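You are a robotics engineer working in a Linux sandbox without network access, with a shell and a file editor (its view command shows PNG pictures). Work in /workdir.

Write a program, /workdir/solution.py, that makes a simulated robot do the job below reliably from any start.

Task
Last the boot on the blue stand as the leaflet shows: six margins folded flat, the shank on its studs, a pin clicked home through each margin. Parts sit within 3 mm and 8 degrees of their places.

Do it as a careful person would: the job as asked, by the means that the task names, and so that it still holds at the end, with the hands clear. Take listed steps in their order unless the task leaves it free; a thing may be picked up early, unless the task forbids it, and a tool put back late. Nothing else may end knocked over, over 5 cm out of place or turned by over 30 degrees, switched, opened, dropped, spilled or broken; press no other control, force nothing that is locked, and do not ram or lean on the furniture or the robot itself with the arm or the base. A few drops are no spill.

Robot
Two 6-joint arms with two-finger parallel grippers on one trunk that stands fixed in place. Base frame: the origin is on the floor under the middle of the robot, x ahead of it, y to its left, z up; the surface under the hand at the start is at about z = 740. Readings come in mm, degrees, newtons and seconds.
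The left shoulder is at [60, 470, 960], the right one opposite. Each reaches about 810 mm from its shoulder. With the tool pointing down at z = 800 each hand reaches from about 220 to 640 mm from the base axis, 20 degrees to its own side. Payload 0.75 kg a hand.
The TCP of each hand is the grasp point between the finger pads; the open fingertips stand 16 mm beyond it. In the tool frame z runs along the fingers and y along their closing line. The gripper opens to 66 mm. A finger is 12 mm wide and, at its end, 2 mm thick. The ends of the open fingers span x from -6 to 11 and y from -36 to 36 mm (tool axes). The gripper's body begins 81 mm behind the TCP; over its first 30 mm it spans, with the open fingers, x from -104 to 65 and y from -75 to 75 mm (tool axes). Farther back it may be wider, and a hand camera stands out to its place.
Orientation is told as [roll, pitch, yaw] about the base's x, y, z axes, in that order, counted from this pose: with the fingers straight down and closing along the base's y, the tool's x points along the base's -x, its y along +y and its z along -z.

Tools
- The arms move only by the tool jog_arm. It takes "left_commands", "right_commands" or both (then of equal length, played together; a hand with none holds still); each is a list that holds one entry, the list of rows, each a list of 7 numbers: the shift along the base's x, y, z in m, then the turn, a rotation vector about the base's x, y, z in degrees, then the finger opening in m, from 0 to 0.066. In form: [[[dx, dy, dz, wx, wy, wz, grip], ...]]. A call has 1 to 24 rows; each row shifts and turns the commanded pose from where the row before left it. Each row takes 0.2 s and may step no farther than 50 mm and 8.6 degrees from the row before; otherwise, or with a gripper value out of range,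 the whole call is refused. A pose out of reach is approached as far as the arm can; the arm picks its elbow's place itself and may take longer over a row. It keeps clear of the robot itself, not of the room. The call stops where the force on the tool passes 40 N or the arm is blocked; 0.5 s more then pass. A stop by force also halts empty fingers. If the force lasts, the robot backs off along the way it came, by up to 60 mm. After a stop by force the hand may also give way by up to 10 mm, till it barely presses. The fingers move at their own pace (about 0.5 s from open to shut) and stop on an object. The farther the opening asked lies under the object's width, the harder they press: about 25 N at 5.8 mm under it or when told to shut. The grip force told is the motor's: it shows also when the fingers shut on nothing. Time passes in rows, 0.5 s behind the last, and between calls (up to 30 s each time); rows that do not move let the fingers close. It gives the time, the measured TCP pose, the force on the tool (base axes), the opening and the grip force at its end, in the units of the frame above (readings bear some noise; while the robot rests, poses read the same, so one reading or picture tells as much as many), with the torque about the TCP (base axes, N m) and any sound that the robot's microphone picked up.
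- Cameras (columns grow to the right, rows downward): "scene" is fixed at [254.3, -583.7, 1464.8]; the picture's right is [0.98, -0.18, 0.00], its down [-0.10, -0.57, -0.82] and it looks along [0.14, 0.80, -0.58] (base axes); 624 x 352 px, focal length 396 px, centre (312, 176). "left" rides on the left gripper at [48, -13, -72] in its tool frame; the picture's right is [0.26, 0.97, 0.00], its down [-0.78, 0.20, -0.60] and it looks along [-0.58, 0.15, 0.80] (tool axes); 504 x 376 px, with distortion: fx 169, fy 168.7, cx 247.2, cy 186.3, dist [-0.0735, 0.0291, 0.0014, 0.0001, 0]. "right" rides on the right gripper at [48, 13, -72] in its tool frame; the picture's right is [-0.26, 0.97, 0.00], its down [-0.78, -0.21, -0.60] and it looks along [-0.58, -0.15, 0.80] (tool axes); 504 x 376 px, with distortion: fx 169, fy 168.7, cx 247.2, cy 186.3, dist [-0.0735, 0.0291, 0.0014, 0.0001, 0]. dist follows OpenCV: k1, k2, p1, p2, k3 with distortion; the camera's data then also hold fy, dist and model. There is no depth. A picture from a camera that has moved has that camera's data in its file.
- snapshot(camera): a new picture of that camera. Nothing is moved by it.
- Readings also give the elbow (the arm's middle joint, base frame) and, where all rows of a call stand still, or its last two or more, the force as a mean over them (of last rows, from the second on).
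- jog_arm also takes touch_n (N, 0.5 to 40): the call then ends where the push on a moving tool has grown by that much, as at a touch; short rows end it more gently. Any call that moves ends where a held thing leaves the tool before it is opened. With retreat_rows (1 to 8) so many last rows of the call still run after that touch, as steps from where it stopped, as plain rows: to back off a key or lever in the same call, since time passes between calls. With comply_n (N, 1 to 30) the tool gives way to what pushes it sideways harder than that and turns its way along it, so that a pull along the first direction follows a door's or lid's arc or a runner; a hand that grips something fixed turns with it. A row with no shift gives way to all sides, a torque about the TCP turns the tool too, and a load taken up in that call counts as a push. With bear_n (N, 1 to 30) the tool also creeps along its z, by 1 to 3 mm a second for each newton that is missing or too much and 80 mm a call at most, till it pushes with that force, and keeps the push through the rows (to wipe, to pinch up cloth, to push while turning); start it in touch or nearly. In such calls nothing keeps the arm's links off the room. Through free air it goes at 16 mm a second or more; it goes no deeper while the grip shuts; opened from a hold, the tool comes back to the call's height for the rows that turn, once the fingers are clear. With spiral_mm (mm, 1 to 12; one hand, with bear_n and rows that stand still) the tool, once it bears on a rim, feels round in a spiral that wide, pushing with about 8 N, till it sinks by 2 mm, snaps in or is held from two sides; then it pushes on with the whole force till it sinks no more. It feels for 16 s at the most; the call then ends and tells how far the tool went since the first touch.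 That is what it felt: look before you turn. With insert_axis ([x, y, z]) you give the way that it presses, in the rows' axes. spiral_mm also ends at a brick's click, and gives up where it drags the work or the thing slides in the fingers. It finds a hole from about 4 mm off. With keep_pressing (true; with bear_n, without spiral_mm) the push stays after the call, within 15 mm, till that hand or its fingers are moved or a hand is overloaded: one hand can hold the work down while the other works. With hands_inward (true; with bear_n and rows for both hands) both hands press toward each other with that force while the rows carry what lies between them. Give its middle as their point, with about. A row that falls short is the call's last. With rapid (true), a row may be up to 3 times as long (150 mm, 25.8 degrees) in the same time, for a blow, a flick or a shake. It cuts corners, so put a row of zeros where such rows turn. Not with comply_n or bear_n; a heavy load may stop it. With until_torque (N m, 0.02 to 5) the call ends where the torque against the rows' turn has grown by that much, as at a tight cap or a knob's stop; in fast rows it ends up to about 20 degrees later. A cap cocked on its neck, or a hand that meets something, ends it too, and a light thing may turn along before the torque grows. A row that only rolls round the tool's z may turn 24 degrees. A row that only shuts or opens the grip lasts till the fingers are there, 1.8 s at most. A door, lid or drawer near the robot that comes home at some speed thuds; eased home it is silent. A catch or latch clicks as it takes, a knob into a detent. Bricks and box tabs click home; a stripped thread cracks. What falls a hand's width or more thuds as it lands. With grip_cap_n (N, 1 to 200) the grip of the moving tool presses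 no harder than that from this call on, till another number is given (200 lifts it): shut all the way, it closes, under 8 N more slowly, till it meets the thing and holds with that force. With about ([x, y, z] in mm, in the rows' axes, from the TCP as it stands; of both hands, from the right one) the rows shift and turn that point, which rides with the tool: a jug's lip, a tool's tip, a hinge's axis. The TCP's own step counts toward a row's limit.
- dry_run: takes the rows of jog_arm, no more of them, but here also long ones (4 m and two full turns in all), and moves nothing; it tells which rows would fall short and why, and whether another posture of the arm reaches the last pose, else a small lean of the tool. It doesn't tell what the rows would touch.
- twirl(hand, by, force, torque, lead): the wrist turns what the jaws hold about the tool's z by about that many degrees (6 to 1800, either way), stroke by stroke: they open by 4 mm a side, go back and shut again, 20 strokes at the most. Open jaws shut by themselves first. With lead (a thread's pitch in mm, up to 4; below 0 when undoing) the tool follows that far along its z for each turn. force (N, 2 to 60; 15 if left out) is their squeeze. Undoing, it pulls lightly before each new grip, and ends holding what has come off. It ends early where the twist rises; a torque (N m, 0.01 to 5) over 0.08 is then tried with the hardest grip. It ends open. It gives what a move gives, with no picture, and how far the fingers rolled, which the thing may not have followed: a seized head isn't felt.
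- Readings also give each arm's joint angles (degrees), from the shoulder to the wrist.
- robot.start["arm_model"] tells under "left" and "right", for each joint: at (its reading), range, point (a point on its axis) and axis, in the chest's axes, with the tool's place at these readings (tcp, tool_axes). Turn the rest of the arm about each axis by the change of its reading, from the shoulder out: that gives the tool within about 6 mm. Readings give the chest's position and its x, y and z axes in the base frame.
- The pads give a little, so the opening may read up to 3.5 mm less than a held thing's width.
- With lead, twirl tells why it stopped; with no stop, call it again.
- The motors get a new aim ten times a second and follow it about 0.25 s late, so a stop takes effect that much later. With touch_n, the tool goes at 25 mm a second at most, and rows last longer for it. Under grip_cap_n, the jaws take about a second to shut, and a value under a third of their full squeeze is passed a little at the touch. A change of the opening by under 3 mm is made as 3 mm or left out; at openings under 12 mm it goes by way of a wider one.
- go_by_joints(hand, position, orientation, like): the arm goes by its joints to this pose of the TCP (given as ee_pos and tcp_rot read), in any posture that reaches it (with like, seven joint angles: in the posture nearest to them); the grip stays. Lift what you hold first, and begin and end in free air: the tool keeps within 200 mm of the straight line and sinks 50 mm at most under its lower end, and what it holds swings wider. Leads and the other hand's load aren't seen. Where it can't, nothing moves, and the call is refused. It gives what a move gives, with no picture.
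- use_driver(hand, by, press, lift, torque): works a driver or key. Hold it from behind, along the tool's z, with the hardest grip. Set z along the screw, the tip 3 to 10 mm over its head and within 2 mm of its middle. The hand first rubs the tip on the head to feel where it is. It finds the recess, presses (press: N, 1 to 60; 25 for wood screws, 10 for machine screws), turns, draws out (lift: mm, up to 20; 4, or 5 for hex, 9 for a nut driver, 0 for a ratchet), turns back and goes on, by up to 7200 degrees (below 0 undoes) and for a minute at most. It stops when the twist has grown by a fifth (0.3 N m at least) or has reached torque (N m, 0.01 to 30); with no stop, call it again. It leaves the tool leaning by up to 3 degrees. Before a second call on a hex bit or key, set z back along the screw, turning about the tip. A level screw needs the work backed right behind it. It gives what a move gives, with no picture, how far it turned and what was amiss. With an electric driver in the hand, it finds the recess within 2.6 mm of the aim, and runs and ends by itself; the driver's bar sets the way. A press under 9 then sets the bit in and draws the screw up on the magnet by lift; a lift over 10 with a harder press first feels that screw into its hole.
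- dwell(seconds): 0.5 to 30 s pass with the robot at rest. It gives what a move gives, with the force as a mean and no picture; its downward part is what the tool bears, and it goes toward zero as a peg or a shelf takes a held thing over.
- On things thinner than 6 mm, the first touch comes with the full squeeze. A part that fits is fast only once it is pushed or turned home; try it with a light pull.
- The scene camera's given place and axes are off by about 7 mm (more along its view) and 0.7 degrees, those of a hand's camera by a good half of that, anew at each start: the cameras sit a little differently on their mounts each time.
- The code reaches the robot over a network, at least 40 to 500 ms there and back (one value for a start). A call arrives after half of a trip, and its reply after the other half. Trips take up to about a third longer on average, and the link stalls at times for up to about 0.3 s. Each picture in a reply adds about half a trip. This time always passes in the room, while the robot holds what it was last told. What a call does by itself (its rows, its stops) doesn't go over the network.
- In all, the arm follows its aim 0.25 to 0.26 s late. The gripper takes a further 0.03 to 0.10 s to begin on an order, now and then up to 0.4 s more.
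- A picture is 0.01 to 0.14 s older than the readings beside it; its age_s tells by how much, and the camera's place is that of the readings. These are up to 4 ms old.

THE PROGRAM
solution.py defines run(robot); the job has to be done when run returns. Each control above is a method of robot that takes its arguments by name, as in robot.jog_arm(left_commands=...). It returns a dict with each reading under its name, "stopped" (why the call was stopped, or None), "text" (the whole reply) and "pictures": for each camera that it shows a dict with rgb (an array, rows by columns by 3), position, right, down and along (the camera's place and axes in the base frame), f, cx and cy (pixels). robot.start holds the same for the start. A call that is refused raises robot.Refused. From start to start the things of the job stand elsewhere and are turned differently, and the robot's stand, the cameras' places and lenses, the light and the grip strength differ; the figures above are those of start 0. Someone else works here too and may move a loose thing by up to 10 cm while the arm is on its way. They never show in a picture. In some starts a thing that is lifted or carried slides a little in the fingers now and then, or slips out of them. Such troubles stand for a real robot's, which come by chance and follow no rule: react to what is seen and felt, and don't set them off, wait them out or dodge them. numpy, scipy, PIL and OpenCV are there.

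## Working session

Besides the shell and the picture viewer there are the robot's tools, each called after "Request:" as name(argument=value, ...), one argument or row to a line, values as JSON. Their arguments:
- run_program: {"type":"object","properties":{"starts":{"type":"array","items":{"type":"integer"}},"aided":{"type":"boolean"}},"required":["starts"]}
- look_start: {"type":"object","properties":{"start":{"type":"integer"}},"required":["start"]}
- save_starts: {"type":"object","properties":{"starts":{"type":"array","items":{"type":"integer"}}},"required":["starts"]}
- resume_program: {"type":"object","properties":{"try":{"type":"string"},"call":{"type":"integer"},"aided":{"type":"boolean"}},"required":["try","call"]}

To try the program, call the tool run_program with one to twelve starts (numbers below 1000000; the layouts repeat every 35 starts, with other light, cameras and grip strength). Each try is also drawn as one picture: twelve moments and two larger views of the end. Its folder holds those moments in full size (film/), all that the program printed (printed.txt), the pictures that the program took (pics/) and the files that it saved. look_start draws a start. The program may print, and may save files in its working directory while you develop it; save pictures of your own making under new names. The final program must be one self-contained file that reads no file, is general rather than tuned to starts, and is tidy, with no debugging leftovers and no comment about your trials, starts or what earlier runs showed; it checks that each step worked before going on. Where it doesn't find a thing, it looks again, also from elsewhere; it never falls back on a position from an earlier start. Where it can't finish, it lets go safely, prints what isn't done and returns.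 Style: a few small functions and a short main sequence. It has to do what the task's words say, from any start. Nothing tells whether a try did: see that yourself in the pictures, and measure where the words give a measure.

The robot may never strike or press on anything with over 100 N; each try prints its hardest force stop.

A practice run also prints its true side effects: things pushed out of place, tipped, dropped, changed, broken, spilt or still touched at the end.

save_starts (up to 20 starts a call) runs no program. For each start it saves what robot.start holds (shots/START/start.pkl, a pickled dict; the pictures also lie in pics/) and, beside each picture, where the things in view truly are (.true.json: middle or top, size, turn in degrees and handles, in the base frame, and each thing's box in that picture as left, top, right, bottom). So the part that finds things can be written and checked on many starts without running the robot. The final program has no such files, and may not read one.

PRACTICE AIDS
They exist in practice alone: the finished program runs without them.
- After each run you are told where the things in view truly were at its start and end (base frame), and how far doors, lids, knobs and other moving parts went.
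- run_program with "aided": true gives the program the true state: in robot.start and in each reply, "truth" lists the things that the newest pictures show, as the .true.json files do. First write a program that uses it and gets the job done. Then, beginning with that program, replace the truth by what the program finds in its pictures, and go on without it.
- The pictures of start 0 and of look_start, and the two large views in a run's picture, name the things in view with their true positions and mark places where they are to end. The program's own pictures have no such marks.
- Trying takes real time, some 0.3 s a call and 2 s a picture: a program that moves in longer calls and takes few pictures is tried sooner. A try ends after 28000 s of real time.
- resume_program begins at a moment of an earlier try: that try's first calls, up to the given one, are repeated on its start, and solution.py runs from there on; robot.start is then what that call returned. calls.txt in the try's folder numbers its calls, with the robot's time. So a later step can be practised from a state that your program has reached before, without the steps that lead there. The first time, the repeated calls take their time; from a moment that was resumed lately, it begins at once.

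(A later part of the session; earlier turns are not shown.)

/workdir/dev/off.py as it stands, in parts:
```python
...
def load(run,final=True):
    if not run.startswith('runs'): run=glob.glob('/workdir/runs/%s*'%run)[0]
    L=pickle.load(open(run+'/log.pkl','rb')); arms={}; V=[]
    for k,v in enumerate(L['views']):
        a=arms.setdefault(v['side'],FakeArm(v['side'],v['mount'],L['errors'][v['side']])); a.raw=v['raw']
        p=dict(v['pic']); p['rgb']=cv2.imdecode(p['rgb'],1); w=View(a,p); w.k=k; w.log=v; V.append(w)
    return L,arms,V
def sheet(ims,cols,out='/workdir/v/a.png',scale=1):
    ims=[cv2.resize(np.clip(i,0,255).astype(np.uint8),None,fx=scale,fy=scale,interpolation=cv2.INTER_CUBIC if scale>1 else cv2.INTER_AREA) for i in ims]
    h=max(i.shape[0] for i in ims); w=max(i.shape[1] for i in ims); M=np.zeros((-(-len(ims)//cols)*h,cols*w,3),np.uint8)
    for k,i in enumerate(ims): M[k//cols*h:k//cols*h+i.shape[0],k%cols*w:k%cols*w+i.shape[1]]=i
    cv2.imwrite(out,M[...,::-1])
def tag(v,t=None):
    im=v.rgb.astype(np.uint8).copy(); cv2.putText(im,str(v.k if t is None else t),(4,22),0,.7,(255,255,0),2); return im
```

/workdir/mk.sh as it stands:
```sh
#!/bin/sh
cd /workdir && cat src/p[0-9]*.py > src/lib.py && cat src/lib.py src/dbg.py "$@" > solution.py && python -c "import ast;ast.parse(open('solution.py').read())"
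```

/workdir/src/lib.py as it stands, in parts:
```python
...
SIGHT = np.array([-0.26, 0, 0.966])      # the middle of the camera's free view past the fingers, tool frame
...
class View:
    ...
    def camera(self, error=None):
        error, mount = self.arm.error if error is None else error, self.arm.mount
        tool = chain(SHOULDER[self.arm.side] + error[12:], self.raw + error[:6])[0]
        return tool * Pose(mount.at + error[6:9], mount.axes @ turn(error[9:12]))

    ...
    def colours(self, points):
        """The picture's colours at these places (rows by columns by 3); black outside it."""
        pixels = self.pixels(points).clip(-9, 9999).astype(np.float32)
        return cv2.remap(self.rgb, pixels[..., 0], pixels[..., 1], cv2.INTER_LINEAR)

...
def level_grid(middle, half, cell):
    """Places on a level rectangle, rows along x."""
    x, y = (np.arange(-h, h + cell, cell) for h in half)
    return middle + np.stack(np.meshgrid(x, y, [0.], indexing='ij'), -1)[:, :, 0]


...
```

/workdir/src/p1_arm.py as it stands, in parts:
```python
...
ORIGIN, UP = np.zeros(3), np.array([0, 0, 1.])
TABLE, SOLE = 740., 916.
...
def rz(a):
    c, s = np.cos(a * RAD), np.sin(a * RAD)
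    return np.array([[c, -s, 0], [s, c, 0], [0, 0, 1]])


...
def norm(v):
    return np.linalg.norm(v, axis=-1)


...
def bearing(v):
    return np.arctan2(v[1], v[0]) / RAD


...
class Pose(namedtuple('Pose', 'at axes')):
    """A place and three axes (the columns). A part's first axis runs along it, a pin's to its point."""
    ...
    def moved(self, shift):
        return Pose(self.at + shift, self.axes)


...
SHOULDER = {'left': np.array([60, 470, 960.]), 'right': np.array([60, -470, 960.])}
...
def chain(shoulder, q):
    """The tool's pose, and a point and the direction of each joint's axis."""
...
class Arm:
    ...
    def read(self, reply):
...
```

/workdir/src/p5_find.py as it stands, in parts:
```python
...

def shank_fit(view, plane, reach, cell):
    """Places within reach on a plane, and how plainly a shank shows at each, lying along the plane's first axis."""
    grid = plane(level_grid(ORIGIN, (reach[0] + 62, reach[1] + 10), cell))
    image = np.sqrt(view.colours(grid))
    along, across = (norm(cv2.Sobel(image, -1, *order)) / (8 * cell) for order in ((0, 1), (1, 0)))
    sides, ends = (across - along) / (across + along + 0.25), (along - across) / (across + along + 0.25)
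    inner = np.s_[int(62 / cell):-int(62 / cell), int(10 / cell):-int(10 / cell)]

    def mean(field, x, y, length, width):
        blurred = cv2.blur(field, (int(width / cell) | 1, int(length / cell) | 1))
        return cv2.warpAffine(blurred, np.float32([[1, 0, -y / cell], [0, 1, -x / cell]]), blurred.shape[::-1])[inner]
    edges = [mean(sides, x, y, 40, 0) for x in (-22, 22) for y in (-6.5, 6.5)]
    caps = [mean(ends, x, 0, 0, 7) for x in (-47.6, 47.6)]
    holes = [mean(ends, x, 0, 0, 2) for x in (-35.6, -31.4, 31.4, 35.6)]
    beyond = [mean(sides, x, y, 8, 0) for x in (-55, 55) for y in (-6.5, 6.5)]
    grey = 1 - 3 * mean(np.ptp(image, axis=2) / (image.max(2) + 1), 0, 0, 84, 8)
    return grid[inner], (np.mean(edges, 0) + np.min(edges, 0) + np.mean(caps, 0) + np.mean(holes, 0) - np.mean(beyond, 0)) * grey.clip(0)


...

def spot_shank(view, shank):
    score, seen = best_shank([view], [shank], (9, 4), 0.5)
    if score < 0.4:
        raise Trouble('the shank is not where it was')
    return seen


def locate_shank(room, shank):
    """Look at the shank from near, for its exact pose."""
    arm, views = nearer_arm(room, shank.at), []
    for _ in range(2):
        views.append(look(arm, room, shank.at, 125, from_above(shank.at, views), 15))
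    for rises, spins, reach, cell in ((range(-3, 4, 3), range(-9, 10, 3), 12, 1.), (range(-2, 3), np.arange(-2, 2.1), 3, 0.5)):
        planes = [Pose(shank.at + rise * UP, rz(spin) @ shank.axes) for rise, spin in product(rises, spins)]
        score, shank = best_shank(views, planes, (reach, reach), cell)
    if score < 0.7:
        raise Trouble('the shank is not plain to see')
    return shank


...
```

Request:
run_program(
  starts=[35,38],
  aided=true,
)

```text
start 35: the program ran to its end; ended at 818 s after 339 calls; force stops 0; side effects: none; picture: runs/015_start35/film.png
truly, at the start (base frame, mm): steel shank middle [493.0, 30.0, 762.0], turned -90.0 degrees; red lasting pin middle [311.0, 7.0, 746.0], turned 82.0 degrees; red lasting pin middle [383.0, -58.0, 746.0], turned 104.0 degrees; red lasting pin middle [324.0, 117.0, 746.0], turned -60.0 degrees; red lasting pin middle [454.0, -105.0, 746.0], turned -177.0 degrees; red lasting pin middle [297.0, 186.0, 746.0], turned 150.0 degrees; near ball margin middle [424.0, 221.0, 926.0], turned to 77.9 degrees (shut 0.0, open 80.0); near waist margin middle [430.0, 274.0, 926.0], turned to 75.9 degrees (shut 0.0, open 80.0); near heel margin middle [434.0, 327.0, 926.0], turned to 77.1 degrees (shut 0.0, open 80.0); far ball margin middle [500.0, 221.0, 926.0], turned to 76.6 degrees (shut 0.0, open 80.0); far waist margin middle [496.0, 274.0, 926.0], turned to 74.1 degrees (shut 0.0, open 80.0); far heel margin middle [492.0, 327.0, 926.0], turned to 74.5 degrees (shut 0.0, open 80.0); pin block middle [448.0, 30.0, 750.0], turned -90.0 degrees; orange heel lift middle [460.0, -220.0, 744.0], turned -88.0 degrees; brown heel lift middle [369.0, -310.0, 744.0], turned -100.0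 degrees
truly, at the end (base frame, mm): steel shank middle [385.0, 396.0, 742.0], turned 61.0 degrees; red lasting pin middle [311.0, 7.0, 746.0], turned 82.0 degrees; red lasting pin middle [574.0, 115.0, 746.0], turned -91.0 degrees; red lasting pin middle [383.0, -58.0, 746.0], turned 104.0 degrees; red lasting pin middle [324.0, 117.0, 746.0], turned -60.0 degrees; red lasting pin middle [454.0, -105.0, 746.0], turned -177.0 degrees; red lasting pin middle [297.0, 186.0, 746.0], turned 150.0 degrees; black top piece middle [548.0, -220.0, 744.0], turned -98.0 degrees; orange heel lift middle [460.0, -220.0, 744.0], turned -88.0 degrees; lasting leaflet middle [720.0, 44.0, 873.0], turned -87.0 degrees; cream heel lift middle [550.0, -311.0, 744.0], turned -100.0 degrees; pin block middle [448.0, 30.0, 750.0], turned -90.0 degrees; far heel margin middle [486.0, 327.0, 917.0], turned to -0.0 degrees (shut 0.0, open 80.0); far waist margin middle [489.0, 273.0, 917.0], turned to -0.0 degrees (shut 0.0, open 80.0); brown heel lift middle [369.0, -310.0, 744.0], turned -100.0 degrees; brass wing nut middle [578.0, -435.0, 750.0], turned -110.0 degrees
truly, parts that move: near ball margin turns from 0 (shut) to 80 (open) degrees: 77.9 at the start, -0 to 77.9 on the way, -0 at the end; near waist margin turns from 0 (shut) to 80 (open) degrees: 75.9 at the start, -0 to 75.9 on the way, -0 at the end; near heel margin turns from 0 (shut) to 80 (open) degrees: 77.1 at the start, -0 to 77.1 on the way, -0 at the end; far ball margin turns from 0 (shut) to 80 (open) degrees: 76.6 at the start, -0 to 76.6 on the way, 3 at the end; far waist margin turns from 0 (shut) to 80 (open) degrees: 74.1 at the start, -0 to 74.1 on the way, -0 at the end; far heel margin turns from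 0 (shut) to 80 (open) degrees: 74.5 at the start, -0 to 74.5 on the way, -0 at the end
n.py", line 1268, in g
    try: r = f(*a, **k)
             ~^^^^^^^^^
  File "solution.py", line 1051, in fetch
    _, arm, tool, ready = cheapest(grip_options(room, kind, part), 'no hand gets a grip on the %s' % kind.name)
                          ~~~~~~~~^^^^^^^^^^^^^^^^^^^^^^^^^^^^^^^^^^^^^^^^^^^^^^^^^^^^^^^^^^^^^^^^^^^^^^^^^^^^^
  File "solution.py", line 1268, in g
    try: r = f(*a, **k)
             ~^^^^^^^^^
  File "solution.py", line 364, in cheapest
    raise Trouble(trouble)
<run_path>.Trouble: no hand gets a grip on the shank

[339 817s] END real 587 s, cpu 108 s, 104 pictures

start 38: the program ran to its end; ended at 1421 s after 748 calls; force stops 0; side effects: none; picture: runs/015_start38/film.png
truly, at the start (base frame, mm): steel shank middle [493.0, -70.0, 762.0], turned -90.0 degrees; red lasting pin middle [341.0, -69.0, 746.0], turned -125.0 degrees; red lasting pin middle [371.0, 76.0, 746.0], turned 164.0 degrees; red lasting pin middle [288.0, 126.0, 746.0], turned -6.0 degrees; red lasting pin middle [382.0, -195.0, 746.0], turned 23.0 degrees; red lasting pin middle [310.0, -169.0, 746.0], turned 146.0 degrees; red lasting pin middle [481.0, -194.0, 746.0], turned 19.0 degrees; near ball margin middle [424.0, 121.0, 926.0], turned to 77.9 degrees (shut 0.0, open 80.0); near waist margin middle [430.0, 174.0, 926.0], turned to 75.9 degrees (shut 0.0, open 80.0); near heel margin middle [434.0, 227.0, 926.0], turned to 77.1 degrees (shut 0.0, open 80.0); far ball margin middle [500.0, 121.0, 926.0], turned to 76.6 degrees (shut 0.0, open 80.0); far waist margin middle [496.0, 174.0, 926.0], turned to 74.1 degrees (shut 0.0, open 80.0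); far heel margin middle [492.0, 227.0, 926.0], turned to 74.5 degrees (shut 0.0, open 80.0); pin block middle [448.0, -70.0, 750.0], turned -90.0 degrees; orange heel lift middle [460.0, -320.0, 744.0], turned -88.0 degrees
truly, at the end (base frame, mm): steel shank middle [344.0, 82.0, 742.0], turned -116.0 degrees; red lasting pin middle [341.0, -69.0, 746.0], turned -125.0 degrees; red lasting pin middle [379.0, 67.0, 746.0], turned -94.0 degrees; red lasting pin middle [288.0, 126.0, 746.0], turned -6.0 degrees; red lasting pin middle [382.0, -195.0, 746.0], turned 23.0 degrees; red lasting pin middle [310.0, -169.0, 746.0], turned 146.0 degrees; red lasting pin middle [481.0, -194.0, 746.0], turned 19.0 degrees; near ball margin middle [432.0, 121.0, 917.0], turned to -0.0 degrees (shut 0.0, open 80.0); pin block middle [448.0, -70.0, 750.0], turned -90.0 degrees; near waist margin middle [437.0, 173.0, 917.0], turned to -0.0 degrees (shut 0.0, open 80.0); far ball margin middle [493.0, 121.0, 917.0], turned to -0.0 degrees (shut 0.0, open 80.0); far waist margin middle [489.0, 173.0, 917.0], turned to -0.0 degrees (shut 0.0, open 80.0); near heel margin middle [441.0, 227.0, 917.0], turned to -0.0 degrees (shut 0.0, open 80.0); far heel margin middle [485.0, 227.0, 917.0], turned to -0.0 degrees (shut 0.0, open 80.0); brown heel lift middle [369.0, -410.0, 744.0], turned -100.0 degrees; press bar middle [338.0, -595.0, 746.0], turned -90.0 degrees
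truly, parts that move: near ball margin turns from 0 (shut) to 80 (open) degrees: 77.9 at the start, -0 to 77.9 on the way, -0 at the end; near waist margin turns from 0 (shut) to 80 (open) degrees: 75.9 at the start, -0 to 75.9 on the way, -0 at the end; near heel margin turns from 0 (shut) to 80 (open) degrees: 77.1 at the start, -0 to 77.1 on the way, -0 at the end; far ball margin turns from 0 (shut) to 80 (open) degrees: 76.6 at the start, -0 to 76.6 on the way, -0 at the end; far waist margin turns from 0 (shut) to 80 (open) degrees: 74.1 at the start, -0 to 74.1 on the way, -0 at the end; far heel margin turns from 0 (shut) to 80 (open) degrees: 74.5 at the start, -0 to 74.5 on the way, -0 at the end
py", line 1052, in fetch
    take(arm, room, kind, part, tool)
    ~~~~^^^^^^^^^^^^^^^^^^^^^^^^^^^^^
  File "solution.py", line 1268, in g
    try: r = f(*a, **k)
             ~^^^^^^^^^
  File "solution.py", line 1009, in take
    check_hold(arm)
    ~~~~~~~~~~^^^^^
  File "solution.py", line 1268, in g
    try: r = f(*a, **k)
             ~^^^^^^^^^
  File "solution.py", line 983, in check_hold
    raise Trouble('the %s is not in the fingers as it should be' % kind.name)
<run_path>.Trouble: the shank is not in the fingers as it should be

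[748 1420s] END real 988 s, cpu 121 s, 155 pictures
```

```bash
cd /workdir && grep -v '^ *$' runs/015_start35/printed.txt | grep '^\[' | cut -c1-220 | head -70; echo; grep -v '^ *$' runs/015_start38/printed.txt | grep '^\[' | cut -c1-220 | head -90; wc -l solution.py src/lib.py
```

```text
[54 119s] calibrate [-1.41  0.33 -0.18  2.74 -1.25  0.36 -0.19  1.73  3.04  0.19  0.15  0.11 -0.39 -0.46  0.2 ] [-1.46 -0.45  0.38  2.59  2.2  -0.94 -6.93 -0.56  4.3   0.64 -0.12 -0.14  0.41  0.47  1.17] boot [464.9 272.
[54 119s]   best_shank 9 30 1.21 [492.6  27.1 761. ] y-93 e0
[54 119s]   best_shank 9 30 0.86 [506.2  18.4 741. ] y-93 e0
[54 119s]   best_shank 9 30 0.58 [442.4 194.2 921. ] y-165 e0
[54 119s] survey v25 shank [492.6  27.1 761. ] y-93 e0 pins [[572.0, 117.0, 749.0], [382.0, -64.0, 750.0], [457.0, -107.0, 748.0], [320.0, 122.0, 748.0], [308.0, 2.0, 749.0], [302.0, 184.0, 749.0]]
[62 151s]   touch left [919.2, 918.9]
[72 167s]   touch left [918.6, 918.4]
[82 182s]   touch left [918.4, 918.1]
[87 192s] fold_side v26 [74.1, -0.0, 76.6, 74.5, -0.0, -0.0]
[97 211s]   touch left [917.0, 916.9]
[106 225s]   touch left [917.9, 917.8]
[116 242s]   touch left [916.8, 916.6]
[121 250s] fold_side v27 [-0.0, -0.0, 3.0, -0.0, -0.0, -0.0]
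[127 270s]   best_shank 2 21 1.84 [490.6  27.1 764. ] y-90 e0
[127 270s]   best_shank 2 25 2.32 [491.1  26.6 763. ] y-91 e0
[127 270s] locate_shank v29 [491.1  26.6 763. ] y-91 e0 TRUE [493.0, 30.0, 762.0] y-90.0 t0
[127 270s] cheapest cost 13.5 (no hand gets a grip on the shank)
[130 280s]   best_shank 1 1 2.51 [490.7  28.1 763. ] y-91 e0
[130 280s] spot_shank v30 by [-1.5 -0.5  0. ]
[147 300s]   best_shank 1 1 1.79 [491.6  31.1 795.7] y-91 e-0
[147 300s] spot_shank v31 by [-2. -0. -0.]
[147 300s] take left h-91 t25 w11.8 held [ 4.9 -0.  15.2] a154 TRUE [493.0, 32.0, 795.0] y-90.0 t0
[152 318s]   touch left [743.3, 743.0]
[155 323s] lay_down left h60 t26 [347.  353.8 741. ] y60 e0
[161 343s]   best_shank 2 21 0.23 [351.6 365.  741. ] y63 e0
[161 343s]   best_shank 2 25 0.21 [355.2 366.5 743. ] y63 e0
[161 343s]   TROUBLE in locate_shank the shank is not plain to see
[161 343s]   TROUBLE in fetch the shank is not plain to see
[161 343s]   TROUBLE in set_shank the shank is not plain to see
[191 405s]   best_shank 12 30 0.73 [ 631.3 -116.3  761. ] y-93 e0
[191 405s]   best_shank 12 30 0.76 [578.7  26.6 741. ] y-3 e0
[191 405s]   best_shank 12 30 0.71 [471.1 235.3 921. ] y-9 e0
[191 405s] survey v45 shank [578.7  26.6 741. ] y-3 e0 pins [[382.0, -64.0, 749.0], [457.0, -107.0, 748.0], [572.0, 118.0, 750.0], [320.0, 123.0, 748.0], [308.0, 2.0, 749.0], [301.0, 185.0, 750.0]]
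[199 449s]   best_shank 2 21 0.86 [574.4  33.4 741. ] y3 e0
[199 449s]   best_shank 2 25 0.88 [573.3  33.8 742. ] y4 e0
[199 449s] locate_shank v47 [573.3  33.8 742. ] y4 e0 TRUE [385.0, 396.0, 742.0] y61.0 t0
[199 449s]   TROUBLE in cheapest no hand gets a grip on the shank
[199 449s]   TROUBLE in fetch no hand gets a grip on the shank
[199 449s]   TROUBLE in set_shank no hand gets a grip on the shank
[229 512s]   best_shank 12 30 0.73 [634.9 -15.5 761. ] y-81 e0
[229 512s]   best_shank 12 30 0.77 [681.9 -95.1 741. ] y-171 e0
[229 512s]   best_shank 12 30 0.64 [472.7 233.  921. ] y-9 e0
[229 512s] survey v59 shank [681.9 -95.1 741. ] y-171 e0 pins [[382.0, -64.0, 749.0], [457.0, -107.0, 748.0], [320.0, 122.0, 748.0], [572.0, 117.0, 749.0], [308.0, 2.0, 749.0], [301.0, 185.0, 749.0]]
[229 512s] cheapest cost 17.5 (the right camera gets no view)
[231 531s] cheapest cost 22.2 (the right camera gets no view)
[233 535s]   best_shank 2 21 0.78 [688.8 -84.3 738. ] y-174 e0
[233 535s]   best_shank 2 25 0.83 [689.9 -84.7 737. ] y-173 e0
[233 535s] locate_shank v61 [689.9 -84.7 737. ] y-173 e0 TRUE [385.0, 396.0, 742.0] y61.0 t0
[233 535s]   TROUBLE in cheapest no hand gets a grip on the shank
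[233 535s]   TROUBLE in fetch no hand gets a grip on the shank
[233 535s]   TROUBLE in set_shank no hand gets a grip on the shank
[263 599s]   best_shank 12 30 0.75 [ 663.1 -115.1  761. ] y-177 e0
[263 599s]   best_shank 12 30 0.82 [680.  -95.4 741. ] y-171 e0
[263 599s]   best_shank 12 30 0.59 [470.8 233.3 921. ] y-9 e0
[263 599s] survey v73 shank [680.  -95.4 741. ] y-171 e0 pins [[382.0, -64.0, 749.0], [457.0, -106.0, 748.0], [572.0, 118.0, 750.0], [320.0, 122.0, 748.0], [308.0, 2.0, 749.0], [301.0, 185.0, 749.0]]
[263 599s] cheapest cost 17.1 (the right camera gets no view)
[265 619s] cheapest cost 21.6 (the right camera gets no view)
[267 624s]   best_shank 2 21 0.81 [684.2 -87.9 741. ] y-174 e0
[267 624s]   best_shank 2 25 0.84 [684.6 -86.4 741. ] y-175 e0
[267 624s] locate_shank v75 [684.6 -86.4 741. ] y-175 e0 TRUE [385.0, 396.0, 742.0] y61.0 t0
[267 624s]   TROUBLE in cheapest no hand gets a grip on the shank
[267 624s]   TROUBLE in fetch no hand gets a grip on the shank
[267 624s]   TROUBLE in set_shank no hand gets a grip on the shank
[297 688s]   best_shank 12 30 0.74 [320.6  68.9 761. ] y-9 e0
[297 688s]   best_shank 12 30 0.79 [576.7  26.7 741. ] y-3 e0
[297 688s]   best_shank 12 30 0.63 [457.4 331.3 921. ] y-111 e0
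[297 688s] survey v87 shank [576.7  26.7 741. ] y-3 e0 pins [[382.0, -64.0, 749.0], [572.0, 117.0, 750.0], [457.0, -106.0, 749.0], [320.0, 123.0, 748.0], [309.0, 2.0, 749.0], [301.0, 185.0, 750.0]]
[305 731s]   best_shank 2 21 0.87 [574.7  25.8 741. ] y-3 e0
[305 731s]   best_shank 2 25 0.89 [574.7  25.8 741. ] y-1 e0
[305 731s] locate_shank v89 [574.7  25.8 741. ] y-1 e0 TRUE [385.0, 396.0, 742.0] y61.0 t0

[59 119s] calibrate [ 0.78 -0.33  0.2  -1.73  0.64  0.98  0.58 -3.41 -4.86  0.26 -0.28 -0.11  0.1   1.46 -0.97] [-0.04 -0.85  0.45  0.86 -0.79  2.57 -2.1  -1.29 -0.81  0.15  0.3   0.35 -0.1  -1.42 -3.63] boot [461.7 175.
[59 119s]   best_shank 9 30 1.09 [492.9 -69.8 761. ] y-93 e0
[59 119s]   best_shank 9 30 0.84 [574.9 -72.1 741. ] y-3 e0
[59 119s]   best_shank 9 30 0.55 [436.2 107.  921. ] y-171 e0
[59 119s] survey v26 shank [492.9 -69.8 761. ] y-93 e0 pins [[376.0, 75.0, 747.0], [345.0, -63.0, 746.0], [478.0, -194.0, 746.0], [378.0, -196.0, 746.0], [316.0, -172.0, 746.0], [281.0, 128.0, 746.0]]
[68 149s]   touch left [918.4, 918.3]
[78 162s]   touch left [918.5, 918.4]
[88 175s]   touch left [918.5, 918.6]
[93 184s] fold_side v27 [74.1, -0.0, 76.6, 74.5, -0.0, -0.0]
[101 198s]   touch left [919.0, 918.9]
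[116 216s]   touch left [918.9, 918.8]
[126 229s]   touch left [918.3, 918.2]
[131 237s] fold_side v28 [-0.0, -0.0, -0.0, -0.0, -0.0, -0.0]
[138 256s]   best_shank 2 21 1.96 [493.9 -68.8 761. ] y-90 e0
[138 256s]   best_shank 2 25 2.25 [493.4 -68.8 763. ] y-90 e0
[138 256s] locate_shank v30 [493.4 -68.8 763. ] y-90 e0 TRUE [493.0, -70.0, 762.0] y-90.0 t0
[140 260s]   best_shank 1 1 2.51 [493.4 -68.3 763. ] y-90 e0
[140 260s] spot_shank v31 by [-0.5 -0.   0. ]
[151 271s]   best_shank 1 1 2.09 [493.9 -68.2 794.2] y-90 e0
[151 271s] spot_shank v32 by [ 0.5  0.  -0. ]
[151 271s] take right h90 t25 w12.0 held [ 3.1  0.  15.4] a-25 TRUE [493.0, -70.0, 794.0] y-90.0 t0
[154 280s]   touch right [743.7]
[157 284s] lay_down right h60 t25 [346.   80.7 741. ] y-120 e0
[165 309s]   best_shank 2 21 1.75 [345.2  81.2 741. ] y-120 e0
[165 309s]   best_shank 2 25 2.02 [345.2  81.2 741. ] y-120 e0
[165 309s] locate_shank v34 [345.2  81.2 741. ] y-120 e0 TRUE [346.0, 80.0, 742.0] y-120.0 t0
[167 311s]   best_shank 1 1 1.56 [345.8  81.4 741. ] y-120 e0
[167 311s] spot_shank v35 by [-0.5  0.5  0. ]
[177 321s]   touch left [740.1, 739.9]
[181 325s]   best_shank 1 1 0.99 [347.1  78.4 775.4] y-121 e0
[181 325s] spot_shank v36 by [ 1.   0.5 -0. ]
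[181 325s] take left h60 t20 w12.0 held [ 4.5  0.  16.6] a-20 TRUE [348.0, 78.0, 777.0] y-120.0 t0
[185 331s]   touch left [741.8, 741.7]
[188 335s] lay_down left h60 t20 [346.9  79.6 741. ] y-120 e0
[194 357s]   best_shank 2 21 1.69 [347.4  80.4 741. ] y-120 e0
[194 357s]   best_shank 2 25 2.02 [347.2  80.  742. ] y-119 e0
[194 357s] locate_shank v38 [347.2  80.  742. ] y-119 e0 TRUE [348.0, 79.0, 742.0] y-119.0 t0
[196 359s]   best_shank 1 1 1.42 [347.6  79.7 742. ] y-119 e0
[196 359s] spot_shank v39 by [0.  0.5 0. ]
[206 369s]   touch left [739.8, 739.8]
[210 373s]   best_shank 1 1 1.14 [348.6  77.1 775.1] y-119 e0
[210 373s] spot_shank v40 by [0.5 0.5 0. ]
[210 373s] take left h61 t15 w11.8 held [ 2.4  0.  16.7] a-15 TRUE [350.0, 76.0, 777.0] y-119.0 t0
[214 379s]   touch left [741.1, 741.0]
[217 383s] lay_down left h60 t14 [344.8  81.2 741. ] y-120 e0
[217 383s]   TROUBLE in fetch the left hand gets no good grip on the shank
[217 383s]   TROUBLE in set_shank the left hand gets no good grip on the shank
[248 442s]   best_shank 12 30 0.69 [316.9 -97.9 761. ] y-177 e0
[248 442s]   best_shank 12 30 1.06 [344.9  83.7 741. ] y-123 e0
[248 442s]   best_shank 12 30 0.63 [469.2 146.3 921. ] y-9 e0
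[248 442s] survey v52 shank [344.9  83.7 741. ] y-123 e0 pins [[477.0, -194.0, 746.0], [385.0, 68.0, 746.0], [345.0, -63.0, 746.0], [378.0, -196.0, 746.0], [316.0, -172.0, 746.0], [281.0, 128.0, 746.0]]
[255 480s]   best_shank 2 21 1.64 [345.2  82.3 741. ] y-120 e0
[255 480s]   best_shank 2 25 1.95 [344.5  82.2 741. ] y-120 e0
[255 480s] locate_shank v54 [344.5  82.2 741. ] y-120 e0 TRUE [345.0, 81.0, 742.0] y-120.0 t0
[257 482s]   best_shank 1 1 1.56 [344.8  82.6 741. ] y-120 e0
[257 482s] spot_shank v55 by [-0.5 -0.   0. ]
[266 491s]   touch left [739.9]
[270 495s]   best_shank 1 1 1.08 [343.5  81.6 776.3] y-120 e0
[270 495s] spot_shank v56 by [1.  0.5 0. ]
[270 495s] take left h60 t20 w11.8 held [ 6.2  0.  16. ] a-20 TRUE [345.0, 81.0, 778.0] y-120.0 t0
[274 501s]   touch left [741.9, 741.8]
[277 505s] lay_down left h60 t20 [345.6  79.8 741. ] y-120 e0
[283 527s]   best_shank 2 21 1.61 [346.1  80.6 741. ] y-120 e0
[283 527s]   best_shank 2 25 1.88 [345.8  80.2 742. ] y-120 e0
[283 527s] locate_shank v58 [345.8  80.2 742. ] y-120 e0 TRUE [346.0, 79.0, 742.0] y-121.0 t0
[285 528s]   best_shank 1 1 1.42 [345.4  80.4 742. ] y-120 e0
[285 528s] spot_shank v59 by [-0.  -0.5  0. ]
[294 537s]   touch left [739.9]
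[298 541s]   best_shank 1 1 1.02 [342.9  81.9 773.8] y-120 e0
[298 541s] spot_shank v60 by [-0.5  0.5 -0. ]
[298 541s] take left h60 t15 w11.8 held [ 4.  -0.  16.6] a-15 TRUE [344.0, 80.0, 776.0] y-121.0 t0
[302 547s]   touch left [741.5, 741.4]
[305 551s] lay_down left h60 t16 [344.8  81.6 741. ] y-120 e0
[311 573s]   best_shank 2 21 1.62 [344.8  81.6 741. ] y-120 e0
[311 573s]   best_shank 2 25 1.89 [344.5  81.2 742. ] y-121 e0
[311 573s] locate_shank v62 [344.5  81.2 742. ] y-121 e0 TRUE [345.0, 80.0, 742.0] y-121.0 t0
[313 574s]   best_shank 1 1 1.48 [345.2  81.3 742. ] y-121 e0
[313 574s] spot_shank v63 by [-0.5  0.5  0. ]
[318 581s]   touch left [739.8, 739.8]
[321 585s]   TROUBLE in check_hold the shank is not in the fingers as it should be
[321 585s]   TROUBLE in take the shank is not in the fingers as it should be
[321 585s]   TROUBLE in fetch the shank is not in the fingers as it should be
[321 585s]   TROUBLE in set_shank the shank is not in the fingers as it should be
[352 644s]   best_shank 12 30 0.75 [344.4  80.5 761. ] y-135 e0
[352 644s]   best_shank 12 30 1.64 [344.4  77.7 741. ] y-135 e0
[352 644s]   best_shank 12 30 0.67 [469.9 138.1 921. ] y-9 e0
[352 644s] survey v75 shank [344.4  77.7 741. ] y-135 e0 pins [[477.0, -194.0, 746.0], [385.0, 68.0, 746.0], [345.0, -63.0, 746.0], [378.0, -196.0, 746.0], [316.0, -172.0, 745.0], [281.0, 128.0, 746.0]]
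[359 682s]   best_shank 2 21 1.49 [345.1  78.4 741. ] y-135 e0
[359 682s]   best_shank 2 25 1.83 [345.1  77.7 741. ] y-136 e0
[359 682s] locate_shank v77 [345.1  77.7 741. ] y-136 e0 TRUE [346.0, 77.0, 742.0] y-136.0 t0
  1327 solution.py
  1225 src/lib.py
  2552 total
```

```bash
cd /workdir/dev && cat > sh.py <<'EOF'
from off import *
L,arms,V=load(sys.argv[1])
sheet([tag(V[int(k)]) for k in sys.argv[2:]],3 if len(sys.argv)>6 else 2,scale=1 if len(sys.argv)>6 else 1.4)
EOF
python sh.py 015_start35 27 28 30 31 32 33; sed -n 147,160p ../runs/015_start35/calls.txt | cut -c1-200
```

```text
147 300.2 s snapshot
148 307.9 s jog_arm
149 313.4 s jog_arm
150 315.6 s jog_arm
151 317.0 s jog_arm
152 318.4 s jog_arm
153 319.7 s jog_arm
154 321.3 s jog_arm
155 323.2 s jog_arm
156 329.1 s jog_arm
157 333.1 s jog_arm
158 333.4 s snapshot
159 339.4 s jog_arm
160 342.6 s jog_arm
```

View /workdir/v/a.png

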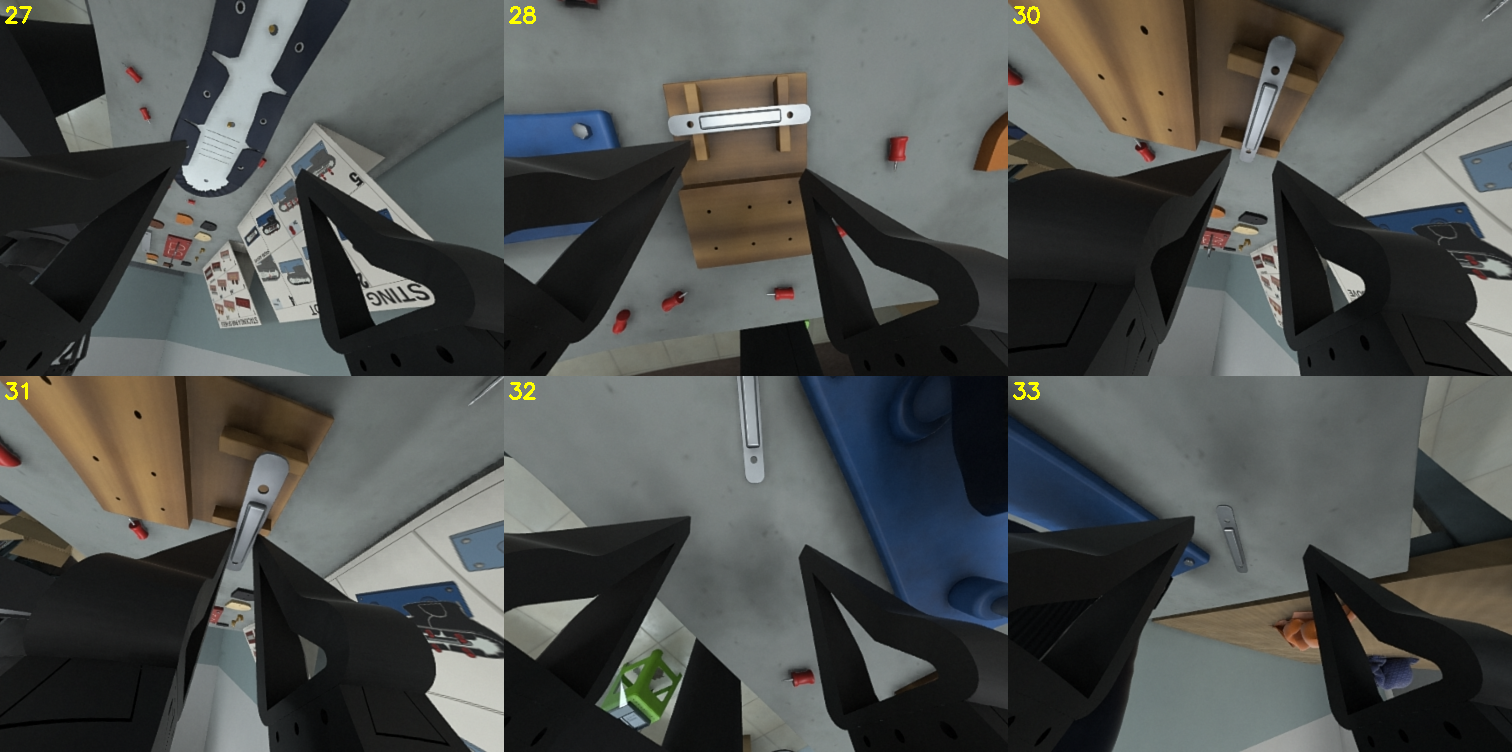

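```bash
cd /workdir && python - <<'EOF'
p=open('/workdir/src/p5_find.py').read()
a=p.index('def shank_fit('); b=p.index("def spot_shank")
p=p[:a]+'''def edge_field(views, plane, half, cell):
    """The edges that these pictures show on a plane (strength by cos and sin of twice their angle), and the tint."""
    grid, total, weights = plane(level_grid(ORIGIN, half, cell)), 0, 1e-12
    for view in views:
        image = np.sqrt(view.colours(grid))
        slope = ((cv2.Sobel(image, -1, 0, 1) + 1j * cv2.Sobel(image, -1, 1, 0)) ** 2).sum(2) / (8 * cell) ** 2
        edge = slope / (np.abs(slope) + 0.25 * np.sqrt(np.abs(slope)) + 1e-9)
        lit = cv2.blur(image.max(2), (int(20 / cell) | 1,) * 2).clip(0, 10)
        weight = (lit ** 6 / norm(grid - view.camera().at) ** 3)[..., None]
        total = total + weight * np.dstack([edge.real, edge.imag, np.ptp(image, axis=2) / (image.max(2) + 1)])
        weights = weights + weight
    return np.float32(total / (weights + 0.002))


def shank_score(field, cell):
    """How plainly a shank shows at each cell of an edge field, lying along its rows' direction."""
    def mean(layer, x, y, length, width):
        blurred = cv2.blur(layer, (int(width / cell) | 1, int(length / cell) | 1))
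        return cv2.warpAffine(blurred, np.float32([[1, 0, -y / cell], [0, 1, -x / cell]]), blurred.shape[::-1])
    crosswise, tint = field
    sides = [-mean(crosswise, x, y, 40, 0) for x in (-22, 22) for y in (-6.5, 6.5)]
    caps = [mean(crosswise, x, 0, 0, 7) for x in (-47.6, 47.6)]
    holes = [mean(crosswise, x, 0, 0, 2) for x in (-35.6, -31.4, 31.4, 35.6)]
    beyond = [-mean(crosswise, x, y, 8, 0) for x in (-55, 55) for y in (-6.5, 6.5)]
    score = np.mean(sides, 0) + np.min(sides, 0) + np.mean(caps, 0) + np.mean(holes, 0) - np.mean(beyond, 0).clip(0)
    return score * (1 - 3 * mean(tint, 0, 0, 84, 8)).clip(0)


def best_shank(views, plane, reach, cell, rises=(0,), spins=(0,)):
    """The score and the pose of the likeliest shank within reach of a plane's middle, at these heights and turns."""
    half, options = cell * np.ceil((norm(np.array(reach)) + 64) / cell), []
    places = level_grid(ORIGIN, (half, half), cell)
    for rise in rises:
        field = edge_field(views, plane.moved(rise * UP), (half, half), cell)
        for spin in spins:
            spun = places @ rz(spin).T
            turned = cv2.remap(field, *np.float32((spun[..., 1::-1] + half) / cell).transpose(2, 0, 1), cv2.INTER_LINEAR)
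            score = shank_score((turned[..., :2] @ np.float32(rz(2 * spin)[:2, 0]), turned[..., 2]), cell)
            score *= (np.abs(spun[..., :2]) <= reach).all(2)
            options.append((score.max(), plane.moved(rise * UP) * Pose(spun.reshape(-1, 3)[score.argmax()], rz(spin))))
    return max(options, key=lambda option: option[0])


'''+p[b:]
p=p.replace("best_shank([view], [shank], (9, 4), 0.5)","best_shank([view], shank, (9, 4), 0.5)")
p=p.replace('''    for rises, spins, reach, cell in ((range(-3, 4, 3), range(-9, 10, 3), 12, 1.), (range(-2, 3), np.arange(-2, 2.1), 3, 0.5)):
        planes = [Pose(shank.at + rise * UP, rz(spin) @ shank.axes) for rise, spin in product(rises, spins)]
        score, shank = best_shank(views, planes, (reach, reach), cell)
    if score < 0.7:''','''    _, shank = best_shank(views, shank, (15, 15), 1., range(-4, 5, 2), range(-12, 13, 2))
    score, shank = best_shank(views, shank, (3, 3), 0.5, range(-2, 3), np.arange(-2, 2.1, 0.5))
    if score < 1.1:''')
open('/workdir/src/p5_find.py','w').write(p)
EOF
./mk.sh; cd dev; cat > b9.py <<'EOF'
from off import *
import time
def groups(V):
    g=[]
    for v in V:
        if v.log['by'].endswith('overviews'): g.append(v)
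        if len(g)==9: yield g; g=[]
for r in sys.argv[1:]:
    L,arms,V=load(r); boot=Pose(*L['boot'])
    for O in list(groups(V))[:4]:
        S=[t for v in V[:O[-1].k+1] for t in v.log['truth'] if 'shank' in t['name']][-1]; S0=np.array(S['centre'])
        t=time.time(); out=[]
        for h in (22,2):
            sc,P=best_shank(O,Pose(boot([-20,-130,TABLE-SOLE+h]),np.eye(3)),(200,360),2.,spins=range(-177,0,6))
            out.append('%.2f %s %.0f'%(sc,P.at.round(),bearing(P.axes[:,0])))
        print(r,O[0].k,out,'truth',S0,S['yaw'],'%.1fs'%(time.time()-t))
    N=[v for v in V if v.log['by'].endswith('locate_shank')]
    for W in list(zip(N[::2],N[1::2]))[:5]:
        S=[t for v in V[:W[-1].k+1] for t in v.log['truth'] if 'shank' in t['name']][-1]
        tool=chain(SHOULDER[W[0].arm.side],W[0].raw+W[0].arm.error[:6])[0]; c=W[0].camera(); ray=tool.axes@SIGHT; z=S['centre'][2]; at=c.at+ray*(z-c.at[2])/ray[2]
        _,P=best_shank(W,Pose(at,np.eye(3)),(20,20),1.,(0,),range(-180,0,2))
        sc,P=best_shank(W,P,(3,3),.5,range(-2,3),np.arange(-2,2.1,.5)); print('  near',W[0].k,'%.2f'%sc,P.at,bearing(P.axes[:,0]).round(1),S['centre'],S['yaw'])
EOF
python b9.py 014_start35 014_start36 014_start37 014_start38 015_start35 015_start38
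```

```text
014_start35 12 ['1.26 [491.  29. 762.] -93', '0.69 [245. 377. 742.] -93'] truth [493.  30. 762.] -90.0 3.3s
014_start36 12 ['1.56 [399.  53. 763.] -69', '0.61 [403.  48. 743.] -69'] truth [400.  52. 762.] -68.0 3.3s
014_start37 15 ['1.44 [480. -90. 763.] -87', '0.77 [484. -84. 743.] -87'] truth [475. -90. 762.] -87.0 3.1s
014_start38 15 ['1.16 [494. -68. 764.] -87', '0.72 [504. -74. 744.] -99'] truth [493. -70. 762.] -90.0 3.2s
015_start35 11 ['1.21 [492.  28. 762.] -93', '0.63 [ 448. -149.  742.] -99'] truth [493.  30. 762.] -90.0 3.2s
015_start35 37 ['0.73 [373. 379. 762.] -117', '0.84 [386. 395. 742.] -117'] truth [385. 396. 742.] 61.0 3.2s
015_start35 51 ['0.77 [385. 386. 762.] -129', '0.80 [387. 396. 742.] -117'] truth [385. 396. 742.] 61.0 3.1s
015_start35 65 ['0.70 [385. 386. 762.] -129', '0.87 [387. 396. 742.] -117'] truth [385. 396. 742.] 61.0 3.0s
  near 28 2.87 [491.02  26.89 763.  ] -91.0 [493.0, 30.0, 762.0] -90.0
  near 32 0.48 [368.88 358.45 743.  ] -168.0 [385.0, 396.0, 742.0] 61.0
  near 46 0.92 [573.35  25.29 742.  ] -0.5 [385.0, 396.0, 742.0] 61.0
  near 60 0.62 [675.26 -83.73 744.  ] -8.0 [385.0, 396.0, 742.0] 61.0
  near 74 0.72 [706.06 -86.33 743.  ] -85.5 [385.0, 396.0, 742.0] 61.0
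015_start38 12 ['1.04 [493. -70. 762.] -87', '0.69 [498. -60. 742.] -87'] truth [493. -70. 762.] -90.0 3.2s
015_start38 44 ['0.56 [243. 246. 762.] -93', '1.07 [345.  83. 742.] -123'] truth [345.  81. 742.] -120.0 3.1s
015_start38 67 ['0.65 [243. 248. 762.] -93', '1.36 [345.  78. 742.] -135'] truth [346.  77. 742.] -136.0 3.1s
015_start38 91 ['0.58 [ 621. -188.  762.] -93', '1.14 [344.  81. 742.] -123'] truth [345.  80. 742.] -120.0 3.1s
  near 29 2.76 [493.51 -68.82 763.  ] -89.5 [493.0, -70.0, 762.0] -90.0
  near 33 2.47 [345.23  81.22 741.  ] -120.0 [346.0, 80.0, 742.0] -120.0
  near 37 2.43 [347.54  79.91 741.  ] -119.0 [348.0, 79.0, 742.0] -119.0
  near 53 2.37 [344.63  81.81 741.  ] -120.0 [345.0, 81.0, 742.0] -120.0
  near 57 2.34 [345.88  80.28 741.  ] -120.5 [346.0, 79.0, 742.0] -121.0
```

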